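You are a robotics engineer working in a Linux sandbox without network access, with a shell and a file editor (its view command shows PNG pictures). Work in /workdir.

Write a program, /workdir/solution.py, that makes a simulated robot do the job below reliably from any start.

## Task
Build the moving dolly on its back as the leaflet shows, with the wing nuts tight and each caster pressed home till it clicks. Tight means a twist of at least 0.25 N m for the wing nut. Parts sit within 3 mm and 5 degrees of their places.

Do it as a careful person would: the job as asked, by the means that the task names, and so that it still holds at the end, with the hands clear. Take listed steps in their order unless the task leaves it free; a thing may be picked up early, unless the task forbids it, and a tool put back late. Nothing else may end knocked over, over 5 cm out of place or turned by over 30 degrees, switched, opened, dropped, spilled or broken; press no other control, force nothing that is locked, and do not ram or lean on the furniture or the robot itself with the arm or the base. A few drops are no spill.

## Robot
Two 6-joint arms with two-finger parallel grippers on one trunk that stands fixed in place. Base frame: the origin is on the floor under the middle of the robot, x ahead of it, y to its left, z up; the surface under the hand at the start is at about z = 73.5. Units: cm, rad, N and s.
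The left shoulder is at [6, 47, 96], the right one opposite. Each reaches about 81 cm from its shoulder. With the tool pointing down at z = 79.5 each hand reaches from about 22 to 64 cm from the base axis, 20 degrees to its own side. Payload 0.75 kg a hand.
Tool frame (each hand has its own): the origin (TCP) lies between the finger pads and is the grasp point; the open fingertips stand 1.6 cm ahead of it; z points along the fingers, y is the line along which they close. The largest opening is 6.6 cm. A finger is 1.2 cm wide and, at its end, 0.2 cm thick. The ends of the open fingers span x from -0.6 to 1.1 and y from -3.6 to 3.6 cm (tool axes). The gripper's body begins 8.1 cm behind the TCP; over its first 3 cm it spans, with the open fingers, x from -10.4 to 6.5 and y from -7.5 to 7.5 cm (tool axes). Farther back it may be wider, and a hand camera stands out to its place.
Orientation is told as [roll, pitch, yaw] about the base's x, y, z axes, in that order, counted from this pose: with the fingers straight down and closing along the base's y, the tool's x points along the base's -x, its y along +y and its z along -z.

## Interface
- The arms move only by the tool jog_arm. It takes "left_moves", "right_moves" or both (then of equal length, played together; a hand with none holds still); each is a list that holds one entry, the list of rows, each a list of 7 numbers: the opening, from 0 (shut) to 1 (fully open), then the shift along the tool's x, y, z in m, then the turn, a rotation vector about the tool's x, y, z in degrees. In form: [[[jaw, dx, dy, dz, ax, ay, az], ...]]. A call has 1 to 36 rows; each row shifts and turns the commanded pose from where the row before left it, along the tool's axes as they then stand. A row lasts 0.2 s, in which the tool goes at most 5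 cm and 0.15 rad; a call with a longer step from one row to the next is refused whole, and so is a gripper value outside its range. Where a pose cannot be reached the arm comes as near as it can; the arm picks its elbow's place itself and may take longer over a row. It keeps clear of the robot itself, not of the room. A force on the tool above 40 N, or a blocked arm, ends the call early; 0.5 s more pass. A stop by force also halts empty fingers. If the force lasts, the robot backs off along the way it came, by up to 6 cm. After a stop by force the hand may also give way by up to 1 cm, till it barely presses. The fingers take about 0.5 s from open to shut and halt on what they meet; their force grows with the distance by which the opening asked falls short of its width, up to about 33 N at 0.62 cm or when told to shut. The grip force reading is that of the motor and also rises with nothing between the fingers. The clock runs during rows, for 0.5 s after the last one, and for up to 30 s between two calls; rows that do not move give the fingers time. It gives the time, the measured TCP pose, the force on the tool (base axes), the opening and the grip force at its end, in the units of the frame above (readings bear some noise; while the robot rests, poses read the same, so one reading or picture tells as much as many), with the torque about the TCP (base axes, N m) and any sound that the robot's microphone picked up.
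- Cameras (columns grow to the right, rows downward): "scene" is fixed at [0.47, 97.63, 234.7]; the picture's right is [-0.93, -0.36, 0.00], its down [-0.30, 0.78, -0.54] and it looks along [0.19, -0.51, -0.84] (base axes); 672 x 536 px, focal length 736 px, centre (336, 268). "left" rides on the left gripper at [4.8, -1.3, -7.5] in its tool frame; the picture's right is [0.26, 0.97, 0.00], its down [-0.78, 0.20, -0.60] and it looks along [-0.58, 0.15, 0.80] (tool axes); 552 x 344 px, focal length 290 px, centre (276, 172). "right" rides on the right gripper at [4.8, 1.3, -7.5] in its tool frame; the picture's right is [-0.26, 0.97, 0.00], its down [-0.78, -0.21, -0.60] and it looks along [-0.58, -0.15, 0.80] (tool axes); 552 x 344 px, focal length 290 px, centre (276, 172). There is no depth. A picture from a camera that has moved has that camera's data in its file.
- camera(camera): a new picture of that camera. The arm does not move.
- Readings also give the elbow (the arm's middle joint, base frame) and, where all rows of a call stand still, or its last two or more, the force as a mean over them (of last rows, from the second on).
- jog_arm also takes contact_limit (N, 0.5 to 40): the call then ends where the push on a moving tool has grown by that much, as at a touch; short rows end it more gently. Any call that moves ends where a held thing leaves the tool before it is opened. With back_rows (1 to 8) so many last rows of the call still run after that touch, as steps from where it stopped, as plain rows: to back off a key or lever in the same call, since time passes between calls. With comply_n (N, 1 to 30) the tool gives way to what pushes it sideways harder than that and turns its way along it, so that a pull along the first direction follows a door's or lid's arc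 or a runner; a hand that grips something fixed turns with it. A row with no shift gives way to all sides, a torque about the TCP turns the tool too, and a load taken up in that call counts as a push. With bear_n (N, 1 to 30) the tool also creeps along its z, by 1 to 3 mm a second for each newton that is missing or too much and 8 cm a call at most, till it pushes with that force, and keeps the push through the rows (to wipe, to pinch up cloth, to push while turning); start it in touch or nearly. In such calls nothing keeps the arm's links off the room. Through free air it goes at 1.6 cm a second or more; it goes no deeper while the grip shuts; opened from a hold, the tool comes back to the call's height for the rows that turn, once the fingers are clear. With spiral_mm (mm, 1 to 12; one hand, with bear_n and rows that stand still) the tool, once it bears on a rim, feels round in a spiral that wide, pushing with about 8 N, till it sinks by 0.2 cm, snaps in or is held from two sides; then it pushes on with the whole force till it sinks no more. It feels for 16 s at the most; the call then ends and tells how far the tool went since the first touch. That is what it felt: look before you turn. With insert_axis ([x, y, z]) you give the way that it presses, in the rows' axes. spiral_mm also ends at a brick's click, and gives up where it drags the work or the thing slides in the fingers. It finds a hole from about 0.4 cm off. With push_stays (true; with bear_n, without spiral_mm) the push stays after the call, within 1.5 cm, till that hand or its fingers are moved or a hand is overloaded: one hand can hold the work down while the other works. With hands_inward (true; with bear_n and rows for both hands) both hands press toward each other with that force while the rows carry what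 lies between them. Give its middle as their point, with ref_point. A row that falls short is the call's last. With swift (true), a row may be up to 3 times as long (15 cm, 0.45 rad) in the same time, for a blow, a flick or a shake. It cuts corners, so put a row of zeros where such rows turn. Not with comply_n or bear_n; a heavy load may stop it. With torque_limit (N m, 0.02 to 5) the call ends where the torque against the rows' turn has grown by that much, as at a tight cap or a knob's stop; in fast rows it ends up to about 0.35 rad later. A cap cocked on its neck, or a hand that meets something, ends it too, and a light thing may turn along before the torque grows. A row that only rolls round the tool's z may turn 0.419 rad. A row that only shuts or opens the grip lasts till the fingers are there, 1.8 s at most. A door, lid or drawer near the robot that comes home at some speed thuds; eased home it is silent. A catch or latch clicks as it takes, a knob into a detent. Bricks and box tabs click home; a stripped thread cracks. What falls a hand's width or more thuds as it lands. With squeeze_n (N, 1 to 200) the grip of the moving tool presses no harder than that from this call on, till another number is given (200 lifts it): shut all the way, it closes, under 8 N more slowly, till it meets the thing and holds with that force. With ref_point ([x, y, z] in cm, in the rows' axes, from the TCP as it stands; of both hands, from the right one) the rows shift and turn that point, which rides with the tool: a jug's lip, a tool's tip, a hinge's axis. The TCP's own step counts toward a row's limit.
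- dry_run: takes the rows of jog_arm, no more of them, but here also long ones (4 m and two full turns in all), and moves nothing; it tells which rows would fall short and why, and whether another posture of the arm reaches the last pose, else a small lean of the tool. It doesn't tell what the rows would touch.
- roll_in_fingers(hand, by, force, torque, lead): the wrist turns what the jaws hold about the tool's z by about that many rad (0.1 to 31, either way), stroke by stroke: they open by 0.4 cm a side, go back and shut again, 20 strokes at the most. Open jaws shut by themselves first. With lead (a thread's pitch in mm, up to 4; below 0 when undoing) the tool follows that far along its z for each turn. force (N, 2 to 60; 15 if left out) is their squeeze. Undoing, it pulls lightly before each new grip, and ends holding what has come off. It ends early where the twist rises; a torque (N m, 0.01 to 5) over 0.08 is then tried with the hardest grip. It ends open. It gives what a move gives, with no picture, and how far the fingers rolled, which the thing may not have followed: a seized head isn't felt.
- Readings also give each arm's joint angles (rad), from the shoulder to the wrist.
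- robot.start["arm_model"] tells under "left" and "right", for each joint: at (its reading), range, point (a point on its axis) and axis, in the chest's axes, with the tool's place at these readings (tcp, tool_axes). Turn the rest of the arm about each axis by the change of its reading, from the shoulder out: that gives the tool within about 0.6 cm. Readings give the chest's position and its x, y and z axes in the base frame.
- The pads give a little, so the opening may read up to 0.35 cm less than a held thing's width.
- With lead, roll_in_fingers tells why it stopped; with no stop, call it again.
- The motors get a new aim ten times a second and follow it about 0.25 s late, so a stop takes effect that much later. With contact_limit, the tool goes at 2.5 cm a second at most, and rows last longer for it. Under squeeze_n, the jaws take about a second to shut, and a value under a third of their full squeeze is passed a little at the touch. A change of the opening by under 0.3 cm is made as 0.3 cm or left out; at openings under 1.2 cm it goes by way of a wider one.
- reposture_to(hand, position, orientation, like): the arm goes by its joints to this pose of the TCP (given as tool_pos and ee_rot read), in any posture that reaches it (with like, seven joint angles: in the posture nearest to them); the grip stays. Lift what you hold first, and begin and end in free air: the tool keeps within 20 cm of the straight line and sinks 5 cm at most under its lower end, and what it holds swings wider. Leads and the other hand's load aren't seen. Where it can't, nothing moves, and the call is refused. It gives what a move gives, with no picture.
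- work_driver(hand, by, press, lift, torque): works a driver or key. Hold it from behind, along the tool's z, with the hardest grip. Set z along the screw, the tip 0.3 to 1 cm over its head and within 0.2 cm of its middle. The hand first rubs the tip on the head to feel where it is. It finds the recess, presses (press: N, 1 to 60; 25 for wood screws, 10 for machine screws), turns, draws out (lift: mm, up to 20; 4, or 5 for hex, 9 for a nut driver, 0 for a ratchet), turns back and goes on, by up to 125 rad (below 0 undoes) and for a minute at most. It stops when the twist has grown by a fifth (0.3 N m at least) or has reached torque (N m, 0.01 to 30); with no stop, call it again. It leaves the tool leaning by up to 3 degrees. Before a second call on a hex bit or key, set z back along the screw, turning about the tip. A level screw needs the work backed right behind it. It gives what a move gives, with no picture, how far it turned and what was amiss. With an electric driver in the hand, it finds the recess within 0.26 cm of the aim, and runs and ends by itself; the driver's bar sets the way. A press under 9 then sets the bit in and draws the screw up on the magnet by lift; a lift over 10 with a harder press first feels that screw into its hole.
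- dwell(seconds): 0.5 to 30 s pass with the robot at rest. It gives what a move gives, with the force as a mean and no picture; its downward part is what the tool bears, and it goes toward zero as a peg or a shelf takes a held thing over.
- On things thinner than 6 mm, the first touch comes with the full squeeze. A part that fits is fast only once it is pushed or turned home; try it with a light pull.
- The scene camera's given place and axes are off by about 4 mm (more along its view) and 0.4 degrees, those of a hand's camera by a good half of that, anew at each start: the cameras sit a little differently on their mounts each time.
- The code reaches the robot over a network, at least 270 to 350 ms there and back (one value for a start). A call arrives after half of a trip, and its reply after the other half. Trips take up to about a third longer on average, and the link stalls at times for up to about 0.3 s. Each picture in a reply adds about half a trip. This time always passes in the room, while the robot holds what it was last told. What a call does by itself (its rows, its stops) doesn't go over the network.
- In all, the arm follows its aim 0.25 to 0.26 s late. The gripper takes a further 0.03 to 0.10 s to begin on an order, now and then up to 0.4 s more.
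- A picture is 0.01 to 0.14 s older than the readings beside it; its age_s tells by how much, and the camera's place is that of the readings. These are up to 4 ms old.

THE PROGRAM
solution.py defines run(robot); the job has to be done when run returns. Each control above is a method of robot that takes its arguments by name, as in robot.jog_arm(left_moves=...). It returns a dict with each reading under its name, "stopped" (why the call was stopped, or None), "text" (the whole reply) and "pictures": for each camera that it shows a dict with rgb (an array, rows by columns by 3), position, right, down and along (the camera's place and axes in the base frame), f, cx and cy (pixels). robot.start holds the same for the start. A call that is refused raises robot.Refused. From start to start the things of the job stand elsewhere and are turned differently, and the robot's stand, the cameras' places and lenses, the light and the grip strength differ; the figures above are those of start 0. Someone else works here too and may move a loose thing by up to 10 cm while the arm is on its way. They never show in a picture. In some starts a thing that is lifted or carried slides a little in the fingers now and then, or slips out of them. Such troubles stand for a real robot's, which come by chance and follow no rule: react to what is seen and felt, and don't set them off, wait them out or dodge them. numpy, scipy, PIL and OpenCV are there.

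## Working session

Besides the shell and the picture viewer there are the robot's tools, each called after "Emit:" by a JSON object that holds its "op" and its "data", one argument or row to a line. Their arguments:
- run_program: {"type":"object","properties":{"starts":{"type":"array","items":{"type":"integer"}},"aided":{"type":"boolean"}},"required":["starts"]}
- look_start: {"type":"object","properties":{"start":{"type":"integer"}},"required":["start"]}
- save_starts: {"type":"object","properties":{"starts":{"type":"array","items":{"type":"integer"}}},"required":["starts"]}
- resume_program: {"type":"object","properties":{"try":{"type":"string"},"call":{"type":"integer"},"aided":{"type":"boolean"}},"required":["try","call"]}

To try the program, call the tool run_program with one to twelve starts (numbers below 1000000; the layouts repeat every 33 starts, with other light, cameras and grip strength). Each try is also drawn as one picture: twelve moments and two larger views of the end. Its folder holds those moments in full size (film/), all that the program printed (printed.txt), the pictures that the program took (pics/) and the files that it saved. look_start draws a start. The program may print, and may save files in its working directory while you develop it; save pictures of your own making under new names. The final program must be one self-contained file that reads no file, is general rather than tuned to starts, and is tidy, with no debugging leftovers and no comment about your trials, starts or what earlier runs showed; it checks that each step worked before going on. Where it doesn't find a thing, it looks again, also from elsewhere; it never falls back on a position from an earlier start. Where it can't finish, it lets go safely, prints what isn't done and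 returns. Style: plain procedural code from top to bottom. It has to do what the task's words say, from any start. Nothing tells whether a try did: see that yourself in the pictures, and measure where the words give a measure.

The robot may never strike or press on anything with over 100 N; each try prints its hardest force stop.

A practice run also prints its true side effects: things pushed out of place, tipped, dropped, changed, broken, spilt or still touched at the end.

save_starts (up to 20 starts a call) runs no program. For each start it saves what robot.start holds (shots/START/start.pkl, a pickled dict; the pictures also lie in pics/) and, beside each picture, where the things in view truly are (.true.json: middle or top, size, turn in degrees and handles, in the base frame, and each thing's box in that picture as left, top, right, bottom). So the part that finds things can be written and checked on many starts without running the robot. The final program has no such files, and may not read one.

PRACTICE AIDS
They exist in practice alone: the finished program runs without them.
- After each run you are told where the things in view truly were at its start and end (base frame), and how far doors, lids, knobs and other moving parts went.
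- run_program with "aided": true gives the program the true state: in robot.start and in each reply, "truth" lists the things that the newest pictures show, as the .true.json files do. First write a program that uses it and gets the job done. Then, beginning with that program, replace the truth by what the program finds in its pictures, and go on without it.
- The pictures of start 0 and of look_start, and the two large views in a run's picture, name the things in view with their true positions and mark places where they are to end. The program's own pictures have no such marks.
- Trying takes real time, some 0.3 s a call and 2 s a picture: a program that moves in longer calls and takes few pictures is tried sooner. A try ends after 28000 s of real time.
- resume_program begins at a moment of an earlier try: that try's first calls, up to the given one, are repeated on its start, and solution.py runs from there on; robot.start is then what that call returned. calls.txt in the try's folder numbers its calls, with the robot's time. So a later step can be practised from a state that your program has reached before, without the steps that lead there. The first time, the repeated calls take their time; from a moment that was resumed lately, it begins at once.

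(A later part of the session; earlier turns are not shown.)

```bash
cd /workdir && cat src/p6a_looks.py src/p6b_finding.py
```

```text
# ---------------------------------------------------------------- looking

ERROR_SPREAD = np.array([.012, .006, .006] + [.04] * 3 + [.25, .25, .7] + [.06] * 3 + [.004] * 3)


def told_mount(hand):
    s = SIDE[hand]
    return frame(square(np.array([[0.2558 * s, -0.7756, -0.5771], [0.9667, 0.2054 * s, 0.1525 * s], [0, -0.597, 0.8023]])),
                 [4.77, -1.26 * s, -7.52])


def find_mount(hand, picture):
    """Where the camera truly sits on the hand, from the open fingers in its picture."""
    view = dict(view_of(picture), T=told_mount(hand))
    fingers = fingers_at(np.eye(4), STATE[hand]['width'])
    fit([view], fingers, [], [(fingers, view['T'], [0.2] * 3 + [0.003] * 3)], (20, 8, 4))
    trace('mount', hand, [round(f['match'], 2) for f in fingers])  # DEV
    return shift(0, STATE[hand]['width'] / 2) @ inv(fingers[0]['T']) @ view['T']


def robot_in_view(camera, tool=None):
    """The parts of the robot that may hide something from a camera."""
    parts = [new_thing('platform', np.eye(4))]
    for hand in SIDE:
        links = chain(hand, STATE[hand]['q'])
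        parts.append(new_thing('foot', links[0]))
        if hand == camera:
            parts += fingers_at(tool, STATE[hand]['width'])
        else:
            parts += [new_thing('link', links[1]), new_thing('link', links[2]), new_thing('palm', links[5])]
            parts += fingers_at(links[5], STATE[hand]['width'])
    return parts


def look(camera):
    view = view_of(STATE['robot'].camera(camera=camera)['pictures'][camera])
    if camera in SIDE:
        view['q'] = inverse(camera, view['T'] @ inv(told_mount(camera)))
        view['tool'] = tool_at(camera, view['q'])
        view['T'] = view['tool'] @ STATE[camera]['mount']
    return dict(view, camera=camera, robot=robot_in_view(camera, view.get('tool')))


def assembly():
    return [STATE['deck']] + [thing for thing in STATE['things'] if thing['seat'] is not None]


def move_assembly(T):
    change = T @ inv(STATE['deck']['T'])
    for thing in assembly():
        thing['T'] = change @ thing['T']


def flat_at(x, y, yaw):
    return shift(x, y, TABLE_Z) @ rz(yaw)


def level_assembly():
    T = STATE['deck']['T']
    move_assembly(flat_at(T[0, 3], T[1, 3], yaw_of(T)))


def solve_errors(sights):
    """Both arms' errors and the deck's place, from where each picture puts its hand over the deck."""
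    T = STATE['deck']['T']
    spread = np.r_[ERROR_SPREAD, ERROR_SPREAD, 3, 3, 0.2]
    start = np.r_[np.zeros(30), T[0, 3], T[1, 3], yaw_of(T)]

    def misfit(x):
        values, rows = start + x * spread, [x]
        for errors, hand in zip((values[:15], values[15:30]), SIDE):
            own = [s for s in sights if s['hand'] == hand]
            if own:
                eyes = tool_at(hand, np.array([s['q'] for s in own]), errors) @ STATE[hand]['mount']
                off = six_of(inv(eyes) @ flat_at(*values[30:]) @ inv(np.array([s['deck'] for s in own])))
                off = np.einsum('nij,nj->ni', np.array([s['weight'] for s in own]), off)
                rows.append((off / (1 + (off ** 2).sum(1, keepdims=True) / 25) ** 0.25).ravel())
        return np.concatenate(rows)

    result = least_squares(misfit, np.zeros(33), max_nfev=40)
    values = start + result.x * spread
    STATE['left']['errors'], STATE['right']['errors'] = values[:15], values[15:30]
    move_assembly(flat_at(*values[30:]))
    return np.linalg.norm(result.fun[33:].reshape(-1, 6), axis=1)


def sight_deck(hand, sights):
    """Adds to the sights where the deck lies in the hand's camera."""
    view, deck = look(hand), STATE['deck']
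    known = sum(s['hand'] == hand for s in sights)
    for spread, reaches in (([0.5] * 3 + [0.015] * 3, (20, 8, 4, 2.5)), ([1] * 3 + [0.04] * 3, (48, 12, 6, 3)),
                            ([2] * 3 + [0.06] * 3, (80, 24, 8, 3)))[known < 2:]:
        seen = dict(deck)
        doubt = fit([view], [seen], others_than(deck), [([seen], view['T'], spread)], reaches)
        trace_view('sight', view, seen)  # DEV
        if doubt is not None and seen['match'] > 0.72 and seen['seen'] > 50:
            doubt = doubt + np.diag([0.03] * 3 + [0.0012] * 3) ** 2
            sights.append(dict(hand=hand, q=view['q'], deck=inv(view['T']) @ seen['T'],
                               weight=np.linalg.cholesky(inv(doubt)).T))
            off = solve_errors(sights)
            trace('errors', off.round(1), STATE[hand]['errors'].round(3))  # DEV
            return True
    return False


def viewpoint(hand, target, distance, heading, tilt, roll=0.0):
    """A tool pose whose camera has the target in the part of its picture that the fingers leave free."""
    return shift(*target) @ rz(heading) @ ry(-tilt) @ DOWN @ rz(roll) @ shift(-4.8 + 0.4 * distance, 0, 7.5 - distance)


def calibrate(hand, sights):
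    """Looks at the deck from postures that differ in every joint."""
    s, wanted = SIDE[hand], len(sights) + 8
    take_turn(hand)
    room = room_for(steep=1)
    x, y = STATE['deck']['T'][:2, 3]
    n = 600
    poses = np.array([viewpoint(hand, (x + a, y + s * b, 75), d, -s * heading, tilt, roll) for a, b, d, heading, tilt, roll in
                      RANDOM.uniform([-8, 2, 21, -1, -0.25, -1.2], [4, 16, 30, 2.2, 0.5, 1.2], (n, 6))])
    q = joints_for(hand, poses)
    ok = in_range(q) & (q[:, 2] > 0.55) & (q[:, 4] > 0.5) & (abs(q[:, 5]) < 2.6) & (poses[:, 2, 3] > 87)
    ok &= hand_gap(room, hand, q, FULL_OPEN) > 2
    q, used = q[ok], [STATE[hand]['q']]
    for _ in range(14):
        scale = np.array([2, 2, 1.5, 1.5, 1.5, 0.7])
        novelty = np.linalg.norm((q[:, None] - np.array(used)) * scale, axis=2).min(1)
        used.append(q[np.argmax(novelty - 0.35 * abs(q - STATE[hand]['q']).max(1))])
        travel(hand, tool_at(hand, used[-1]), FULL_OPEN)
        sight_deck(hand, sights)
        if len(sights) == wanted:
            break
    return len(sights) > wanted - 4


# ---------------------------------------------------------------- finding things

def resting(kind, up):
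    """The pose of a thing that lies on a top with its own direction up pointing upward."""
    T = frame(Rotation.align_vectors([[0, 0, 1]], [up])[0].as_matrix(), 0)
    return shift(z=-apply(T, CORNERS[kind])[:, 2].min()) @ T


def rolled_over(kind, *degrees):
    """The poses of a thing that touches a top when it is rolled by these angles about its length."""
    turns = (ry if kind in ('rail', 'ring') else rx)(np.radians(degrees))
    corners = apply(turns, CORNERS[kind])
    low, high = corners.min(axis=1), corners.max(axis=1)
    return shift(*-(low + (high - low) * [0.5, 0.5, 0]).T) @ turns


RESTS = {kind: [resting(kind, (0, 0, 1))] for kind in ('deck', 'stand', 'spine', 'rail', 'nut', 'ring')}
RESTS['caster'] = [resting('caster', (-0.18, side * 0.98, -0.08)) for side in (1, -1)]
RESTS['caster'].append(np.eye(4))
RESTS['leaflet'] = [np.eye(4)]
FALLEN = {kind: rolled_over(kind, *degrees) for kind, degrees in dict(spine=[90], rail=[90, 130, 180], nut=[114], ring=[90]).items()}
COLOUR = dict(deck=PINE, leaflet=PAPER, stand=PINE, spine=BLUE, rail=TEAK, ring=RED, caster=TYRE, nut=STEEL)
MATCH = dict(deck=0.65, leaflet=0.6, stand=0.55, spine=0.6, rail=0.6, nut=0.55, ring=0.6, caster=0.6)
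# The materials in light and shade, against the table: log brightness, red over green, green over blue.
PAINTS = np.array([(0, 0, 0, TABLE), (-0.45, 0, 0, TABLE), (-0.15, 0.145, 0.27, PINE), (-0.6, 0.17, 0.25, PINE), (-0.7, 0.32, 0.33, TEAK),
                   (-1.2, 0.34, 0.28, TEAK), (-0.48, -0.33, -0.4, BLUE), (-0.85, 0.88, 0.06, RED), (-1.15, 0, -0.02, TYRE)])
FIRST_MATCH = dict(nut=0.75, ring=0.75, caster=0.68)
COUNT = dict(deck=1, leaflet=1, stand=1, spine=1, rail=2, nut=4, ring=4, caster=4)
HEART = dict(caster=WHEEL, nut=(0, 0, 1.1), ring=(0, 0, 0))
LENGTHWISE = dict(spine=np.eye(3)[0], rail=np.eye(3)[1], stand=np.eye(3)[1])
TABLE_LOW, TABLE_HIGH = np.array([16, -62]), np.array([80, 64])


def stencil_of(kind, rest):
    """Points on a resting thing's own colour, and points just beside it."""
    corners, step = apply(rest, CORNERS[kind]), min(0.2 + RADIUS[kind] / 40, 0.6)
    rim = (2, 4) if kind == 'leaflet' else (0.6, 1.3)
    x, y = np.meshgrid(*(np.arange(corners[:, k].min() - rim[1], corners[:, k].max() + rim[1], step) for k in (0, 1)))
    points = np.c_[x.ravel(), y.ravel(), np.zeros(x.size)]
    rays = unit(points - [0, 0, 2000])
    depth, stuff, _, _ = cast(np.array([0, 0, 2000]), rays, [new_thing(kind, rest)])
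    points[:, 2] = 2000 + depth * rays[:, 2]
    inside = points[stuff == COLOUR[kind]]
    far, nearest = cKDTree(inside[:, :2]).query(points[:, :2])
    points[:, 2] = inside[nearest, 2]
    beside = points[(far > rim[0]) & (far < rim[1])]
    return [RANDOM.choice(some, 50 + int(6 * RADIUS[kind])) for some in (inside, beside)]


STENCILS = {kind: stencil_of(kind, RESTS[kind][0]) for kind in COLOUR}


def on_table(points):
    return ((points[..., :2] > TABLE_LOW) & (points[..., :2] < TABLE_HIGH)).all(axis=-1)


def foreseen(view, things):
    """For each pixel the material, owner and point that the known things make it show."""
    height, width = view['image'].shape[:2]
    rays, eye = rays_of(view, np.stack(np.meshgrid(np.arange(width), np.arange(height)), axis=-1).reshape(-1, 2)), view['T'][:3, 3]
    depth, stuff, _, owner = cast(eye, rays, things)
    depth = np.minimum(depth, (eye[2] - TABLE_Z) / np.maximum(-rays[:, 2], 1e-3))
    return stuff.reshape(height, width), owner.reshape(height, width), (eye + depth[:, None] * rays).reshape(height, width, 3)


def grown(mask, pixels):
    return cv2.dilate(mask.astype(np.uint8), cv2.getStructuringElement(cv2.MORPH_ELLIPSE, (2 * pixels + 1,) * 2)) > 0


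def paints_of(view, bare):
    """The material that each pixel's colour speaks for, and where there is fine grey detail."""
    logs = np.log(view['image'] + 8)
    tints = np.dstack([logs.mean(axis=2), logs[..., 0] - logs[..., 1], logs[..., 1] - logs[..., 2]])
    white = STATE['white'].get(view['camera'], np.array([5.3, 0.07, 0.12]))
    if bare.sum() > 4000:
        white = np.median(tints[bare & (tints[..., 0] >= np.median(tints[bare, 0]))], axis=0)
        STATE['white'][view['camera']] = white
    paint = PAINTS[(((tints[:, :, None] - white - PAINTS[:, :3]) * [0.3, 1, 1]) ** 2).sum(axis=3).argmin(axis=2), 3]
    smooth = cv2.GaussianBlur(tints[..., 0], (0, 0), 0.8)
    detail = cv2.morphologyEx(smooth, cv2.MORPH_GRADIENT, np.ones((3, 3))) > 0.11
    return paint, detail & ((paint == TABLE) | (paint == TYRE))


def stencil_scores(view, clues, stencil, poses):
    """From 1.5, where the clues fill the stencil and end at its edge, down to -1.5."""
    means = []
    for points in stencil:
        u, v = np.moveaxis(project(view, apply(poses, points)) + 1.5, -1, 0)
        means.append(clues[v.clip(0, len(clues) - 1).astype(int), u.clip(0, clues.shape[1] - 1).astype(int)].mean(axis=-1))
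    return means[0] - 0.5 * means[1]


def lay_stencil(view, clues, kind, tops, seeds):
    """The level pose that lays a kind's stencil best on the clues, by a random search from points that show its colour."""
    stencil, clues, eye = STENCILS[kind], np.pad(clues, 1), view['T'][:3, 3]
    yaws = RANDOM.uniform(-1, 1, 3000) * (0.6 if kind == 'leaflet' else PI)
    marks, seeds = (rz(yaws)[:, :3, :3] @ RANDOM.choice(stencil[0], 3000)[..., None])[..., 0], RANDOM.choice(seeds, 3000)
    places = np.c_[(seeds + (eye - seeds) * marks[:, 2:] / (eye[2] - seeds[:, 2:]) - marks)[:, :2], yaws]
    for spread in (0, 1, 1, 0.6, 0.4, 0.25, 0.15):
        if spread:
            noise = spread * RANDOM.normal(size=(500, 3)) * [0.5 + RADIUS[kind] / 10, 0.5 + RADIUS[kind] / 10, 0.12]
            places = np.vstack([places, RANDOM.choice(places, 500) + noise])
        poses = shift(places[:, 0], places[:, 1], tops[cells_of(places)]) @ rz(places[:, 2])
        scores = stencil_scores(view, clues, stencil, poses) - 3 * ~on_table(places)
        best = np.argsort(-scores)[:12]
        places = places[best]
    return scores[best[0]], poses[best[0]]


def guesses(kind, pose):
    """The poses that a resting thing may have whose colour lies as the stencil does."""
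    rest = RESTS[kind][0]
    if kind == 'nut':
        return [pose @ rz(k * PI / 6) @ rest for k in range(6)]
    if kind != 'caster':
        return [pose @ rest]
    wheel = apply(pose @ rest, WHEEL)
    poses = [shift(*wheel[:2], pose[2, 3]) @ rz(k * PI / 6) @ shift(*-apply(r, WHEEL)[:2]) @ r for r in RESTS[kind][:2] for k in range(12)]
    holes = [stand['T'] @ shift(0, y, STAND_TOP) for stand in all_of('stand') for y in STAND_HOLES]
    return poses + [hole @ rz(k * PI / 6) for hole in holes if np.hypot(*(hole[:2, 3] - wheel[:2])) < 4.5 for k in range(12)]


def matches(thing):
    return thing['match'] > MATCH[thing['kind']] and thing['seen'] > 8


def fit_loose(view, thing, slack, turn=None, tilt=None, polish=(3, 2.5)):
    """A copy of a thing that is fitted to the view, as it may have slid, turned and tilted so far."""
    trial, tilt = dict(thing), tilt or (0.08 if thing['kind'] == 'caster' or lean_of(thing['T']) > 0.05 else 0.01)
    spread = [slack, slack, 0.1 + tilt * max(RADIUS[thing['kind']] / 2 - 2, 1), tilt, tilt, turn or slack / max(RADIUS[thing['kind']], 3) * 1.5]
    reach = int(1.8 * slack * view['f'] / apart(view['T'], thing['T'])) + 6
    near = [t for t in others_than(thing) if apart(t['T'], thing['T']) < RADIUS[t['kind']] + RADIUS[thing['kind']] + 10]
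    doubt = fit([view], [trial], near, [([trial], level_at(thing['T']), spread)], (reach, 6, *polish))
    return dict(trial, doubt=np.inf if doubt is None else np.sqrt(doubt[0, 0] + doubt[1, 1]))


def merit(thing):
    return thing['seen'] * (thing['match'] - 0.5)


def swung(view, caster):
    """The best fit of a caster whose wheel is known better than the way its fork points."""
    swings = (shift(*WHEEL) @ HALF_TURNS[:, None] @ ry(np.arange(20) * PI / 10) @ shift(*np.negative(WHEEL))).reshape(-1, 4, 4)
    poses = caster['T'] @ swings
    trials = [dict(caster, T=T) for T in poses[apply(poses, CORNERS['caster'])[..., 2].min(axis=1) > TABLE_Z - 1.2]] + [caster]
    for keep in (41, 8, 3):
        trials = sorted((fit_loose(view, t, 0.25, 0.1, 0.1) for t in trials[-keep:]), key=merit)
    return trials[-1]


def sunk(T, kind, tops):
    """How deep the points of a thing would lie in what is under it."""
    points = apply(T, CLOUDS[kind])
    return tops[cells_of(points)] - points[:, 2]


def tumbled(view, kind, pose, shows, tops):
    """The best fit of a small thing in any attitude, for one that leans on something or has fallen."""
    eye, heart = view['T'][:3, 3], apply(pose @ RESTS[kind][0], HEART[kind])
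    pixels, middle = np.argwhere(shows)[:, ::-1], project(view, heart)
    for _ in range(3):
        away = np.linalg.norm(pixels - middle, axis=1)
        middle = pixels[away <= away.min() + 3 * view['f'] / np.linalg.norm(heart - eye)].mean(axis=0)
    ray, top, trials = rays_of(view, middle), min(pose[2, 3], TABLE_Z + DECK_TOP * (apart(pose, STATE['deck']['T']) < 23)), []
    turns = Rotation.from_quat(RANDOM.normal(size=(dict(caster=300, nut=120, ring=60)[kind], 4))).as_matrix()
    for k, R in enumerate([*turns, *(R for rest in FALLEN.get(kind, []) for R in (ALL_ROUND @ rest)[:, :3, :3])]):
        T = frame(R, 0) @ shift(*np.negative(HEART[kind]))
        T = shift(*(eye + ray * (top - apply(T, CORNERS[kind])[:, 2].min() - eye[2]) / ray[2])) @ T
        for _ in range(2 * (k % 2)):
            T = shift(*ray * sunk(T, kind, tops).max() / ray[2]) @ T
        if T[2, 2] > dict(caster=-0.5, nut=-1, ring=-0.1)[kind]:
            trials.append(fit_loose(view, new_thing(kind, T), 0.5, 0.25, 0.25, ()))
    for keep in (16, 4):
        trials = [fit_loose(view, t, 0.3, 0.15, 0.15) for t in sorted(trials, key=merit)[-keep:]]
    return swung(view, max(trials, key=merit)) if kind == 'caster' else max(trials, key=merit)


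def propped(view, thing, pose):
    """The best fit of a long part that has rolled over or lies aslant on other things."""
    kind, tops = thing['kind'], room_for()['tops']
    eye, along = view['T'][:3, 3], LENGTHWISE[kind]
    rests = (HALF_TURNS[:, None] @ FALLEN[kind]).reshape(-1, 4, 4)
    poses = [pose @ shift(*slide * along) @ rest for rest in [RESTS[kind][0], *rests] for slide in (0, 2, -2, 4, -4)]
    if tops[cells_of(apply(thing['T'], 1.2 * CLOUDS[kind]))].max() > TABLE_Z + 0.5:
        for k, (slide, pitch, roll) in enumerate(RANDOM.uniform(-1, 1, (160, 3)) * [8, 0.16, 0.3]):
            rest = RESTS[kind][0] if k < 100 else rests[k % len(rests)]
            T = pose @ motion(np.r_[slide * along, pitch * np.cross(along, (0, 0, 1)) + roll * along]) @ rest
            poses.append(shift(*(eye - T[:3, 3]) * sunk(T, kind, tops).max() / (eye[2] - T[2, 3])) @ T)
    trials = [new_thing(kind, T) for T in poses]
    for keep, slack in ((len(trials), 1.5), (12, 1), (4, 0.4)):
        trials = [fit_loose(view, t, slack, 0.05, slack / 15) for t in trials[-keep:]]
        trials = sorted((t for t in trials if apply(t['T'], CORNERS[kind])[:, 2].min() > TABLE_Z - 0.8), key=merit)
    return max([thing] + trials, key=merit)


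def end_in_view(view, thing, clues):
    """Whether the clues tell how far along its own length a long thing lies."""
    slid = [dict(thing, T=thing['T'] @ shift(*slide * LENGTHWISE[thing['kind']])) for slide in (0, 3, -3)]
    cover = [clues[foreseen(view, [t])[1] == 0].sum() for t in slid]
    return cover[0] > max(cover[1:]) + 100


def discover(view, kinds):
    """Adds to the known things those of the given kinds that the view shows and that are not yet accounted for."""
    stuff, _, points = foreseen(view, view['robot'] + STATE['things'])
    paint, detail = paints_of(view, (stuff == TABLE) & on_table(points))
    hidden = grown(grown(stuff == ROBOT, 8) & np.isin(paint, (TYRE, TABLE)) & (view['image'].mean(axis=2) < 120), 3)
    near = np.linalg.norm(points - view['T'][:3, 3], axis=2) < 50
    tops = room_of([t for t in STATE['things'] if t['seat'] is not None or t['kind'] in ('deck', 'stand')], 1)['tops']
    for kind in kinds:
        seated = [t for t in all_of(kind) if t['seat'] is not None]
        if kind == 'leaflet':
            shows = grown(detail, 4) & ~grown(stuff == PINE, 4)
        elif kind == 'nut':
            shows = grown(detail & ~grown(np.isin(stuff, (STEEL, TYRE, HUB, HOLE, PAPER)), 6) & ~grown(paint == TEAK, 3), 1)
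            shows &= ~(grown(stuff == TABLE, 4) & grown(stuff != TABLE, 4))
        else:
            shows = (paint == COLOUR[kind]) & ~grown((stuff == COLOUR[kind]) | (stuff == PAPER), 3)
        for _ in range(8):
            seeds = points[shows & ~hidden & on_table(points - [20 * (kind == 'leaflet'), 0, 0]) & (near | (kind in ('deck', 'leaflet')))]
            if len(seeds) < 30 or COUNT[kind] == len(seated) or COUNT[kind] == len(all_of(kind)) == 1:
                break
            score, pose = lay_stencil(view, np.where(hidden, 0, np.where(shows, 1, -1)), kind, tops, seeds)
            if score < (0.8 if kind == 'nut' else 0.45):
                break
            best = max((fit_loose(view, new_thing(kind, T), 0.4 + RADIUS[kind] / 20, 0.2 if RADIUS[kind] < 8 else 0.05)
                        for T in guesses(kind, pose)), key=merit)
            plain = new_thing(kind, pose @ RESTS[kind][0])
            if best['match'] < 0.75 and kind in HEART and len(all_of(kind)) < COUNT[kind] and share_in_view(view, plain, []) > 0.9:
                best = max(best, tumbled(view, kind, pose, shows & ~hidden, tops), key=merit)
                trace('tumbled')  # DEV
            elif best['match'] < 0.85 and kind in ('spine', 'rail') and len(all_of(kind)) < COUNT[kind] and score > 0.6:
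                best = propped(view, best, pose)
                trace('propped')  # DEV
            good = matches(best) and best['doubt'] < (2.5 if kind == 'leaflet' else 0.4) and best['match'] > FIRST_MATCH.get(kind, 0)
            good = good and all(apart(best['T'], t['T']) > 2.4 for t in seated)
            if good and kind in HEART:
                good = (sunk(best['T'], kind, tops) > 0.7).mean() < 0.35
            if good and kind in LENGTHWISE:
                good = end_in_view(view, best, np.where(paint == stuff, -1, 1) * ((np.isin(stuff, (TABLE, PINE)) | shows) & ~hidden))
            trace('found' if good else 'rejected', kind, best['T'][:3, 3], 'score %.2f match %.2f seen %.0f doubt %.2f lean %.0f' % (score, best['match'], best['seen'], best['doubt'], np.degrees(lean_of(best['T']))))  # DEV
            covered, owner, _ = foreseen(view, [best if good else plain])
            shows &= ~grown(owner == 0, 4)
            if good:
                STATE['things'].append(best)
                stuff = np.where(owner == 0, covered, stuff)


def loose(kind=None):
    return [t for t in others_than(STATE['deck']) if t['seat'] is None and not t['held'] and kind in (None, t['kind'])]


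def forget(thing):
    STATE.update(things=others_than(thing), missed=thing['T'][:2, 3])
    thing['held'] = None


def in_picture(view, points, margin):
    pixels = project(view, points)
    return ((pixels > margin) & (pixels < np.array(view['image'].shape[1::-1]) - margin)).all(axis=-1)


def share_in_view(view, thing, others):
    points, eye = apply(thing['T'], CLOUDS[thing['kind']]), view['T'][:3, 3]
    depth = cast(eye, unit(points - eye), view['robot'] + others)[0]
    return (in_picture(view, points, 3) & (depth > np.linalg.norm(points - eye, axis=1) - 0.4)).mean()


def levelled(thing):
    """A thing's pose without the small errors in tilt and height that lying on a level top rules out."""
    T = thing['T']
    for rest in RESTS[thing['kind']]:
        for top in (TABLE_Z, TABLE_Z + DECK_TOP, TABLE_Z + STAND_TOP):
            if rest[2, :3] @ T[2, :3] > 0.997 and abs(T[2, 3] - rest[2, 3] - top) < 0.5:
                return frame(rz(yaw_of(T @ inv(rest)))[:3, :3] @ rest[:3, :3], [T[0, 3], T[1, 3], top + rest[2, 3]])
    return T


def take_in(view):
    """Brings what is known of the loose things up to date with a view."""
    for thing in sorted(loose(), key=lambda t: apart(t['T'], view['T'])):
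        share = share_in_view(view, thing, others_than(thing))
        if share > 0.2 and apart(thing['T'], view['T']) < 45 + RADIUS[thing['kind']]:
            thing['T'] = levelled(thing)
            trial = fit_loose(view, thing, 1.5 if thing['kind'] == 'leaflet' else 0.6)
            if thing['kind'] == 'caster' and matches(trial) and trial['seen'] > 100 and levelled(thing) is thing['T']:
                trial = swung(view, trial)
            trace('refit', thing['kind'], trial['T'][:3, 3], 'by %.2f share %.2f match %.2f seen %.0f doubt %.2f' % (apart(trial['T'], thing['T']), share, trial['match'], trial['seen'], trial['doubt']), 'lean %.0f' % np.degrees(lean_of(trial['T'])))  # DEV
            if matches(trial) and trial['doubt'] < 0.3:
                thing['T'] = trial['T']
            elif not matches(trial) and share > max(trial['match'] + 0.15, 0.4) and thing['kind'] != 'leaflet':
                trace('FORGET', thing['kind'], thing['T'][:3, 3])  # DEV
                forget(thing)
    trace_look('take_in', view)  # DEV
    discover(view, ('leaflet', 'stand', 'spine', 'rail', 'ring', 'caster', 'nut'))


def patch(x0, x1, y0, y1):
    """A grid of points on the table."""
    x, y = np.meshgrid(np.arange(max(x0, 20), min(x1, 76), 2.5), np.arange(max(y0, -59), min(y1, 60), 2.5))
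    return np.c_[x.ravel(), y.ravel(), np.full(x.size, TABLE_Z + 1)]


def lookouts(hand, points):
    """Poses high over the things, and which of the points the hand's camera sees well from each."""
    targets = RANDOM.choice(points, 700)
    outward = np.arctan2(targets[:, 1] - 47 * SIDE[hand], targets[:, 0] - 6)
    poses = np.array([viewpoint(hand, target, distance, heading + turn, tilt, roll) for target, heading, (distance, turn, tilt, roll) in
                      zip(targets, outward, RANDOM.uniform([22, -1.9, -0.3, -0.6], [33, 1.9, 0.6, 0.6], (700, 4)))])
    q = joints_for(hand, poses)
    poses = poses[in_range(q) & (q[:, 2] > 0.55) & (poses[:, 2, 3] > 88) & (poses[:, 0, 3] < 64) & (hand_gap(room_for(steep=1), hand, q, FULL_OPEN) > 3.5)]
    eyes = poses @ STATE[hand]['mount']
    across, down, depth = np.moveaxis(apply(inv(eyes), points), -1, 0)
    height, far = eyes[:, 2, 3:] - TABLE_Z, np.linalg.norm([across, down, depth], axis=0)
    past_platform = points[:, 0] + (eyes[:, 0, 3:] - points[:, 0]) * (PLATFORM_Z - TABLE_Z) / height > PLATFORM_X + 3
    return poses, (abs(across) < 0.8 * depth) & (abs(down / depth + 0.25) < 0.23) & (far < np.minimum(42, 1.45 * height)) & past_platform


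def survey(hand, points, enough=lambda: False):
    """Looks over points of the table, as far as the hand gets to see them, or till enough is found."""
    take_turn(hand)
    poses, sees = lookouts(hand, points)
    unseen = sees.any(axis=0)
    while (sees & unseen).sum(axis=1).max(initial=0) > min(2, len(points) / 40) and not enough():
        k = np.argmax((sees & unseen).sum(axis=1) / (3 + abs(joints_for(hand, poses) - STATE[hand]['q']).max(axis=1)))
        travel(hand, poses[k], FULL_OPEN)
        take_in(look(hand))
        unseen &= ~sees[k]


def all_found():
    return all(len(all_of(kind)) >= n for kind, n in COUNT.items() if kind != 'leaflet')


def survey_table(enough=lambda: False):
    for hand, points in (('left', patch(0, 70, 0, 99)), ('right', patch(0, 99, -99, 0))):
        if not enough():
            survey(hand, points, enough)


def find_deck():
    """Finds the deck with the scene camera or else with a hand's, and names its ends from right to left."""
    for hand in SIDE:
        park(hand)
    discover(look('scene'), ('deck', 'leaflet'))
    for hand, y in (('right', -12), ('left', 18), ('right', 0), ('left', 6)):
        if not all_of('deck'):
            take_turn(hand)
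            travel(hand, viewpoint(hand, (38, y, TABLE_Z), 36, -0.7 * SIDE[hand], 0.1), FULL_OPEN)
            discover(look(hand), ('deck', 'leaflet'))
    for deck in all_of('deck'):
        STATE['deck'] = dict(deck, T=deck['T'] @ rz(PI * (yaw_of(deck['T']) > 0)))
        STATE['things'] = [STATE['deck']] + others_than(deck)
    return bool(all_of('deck'))
```

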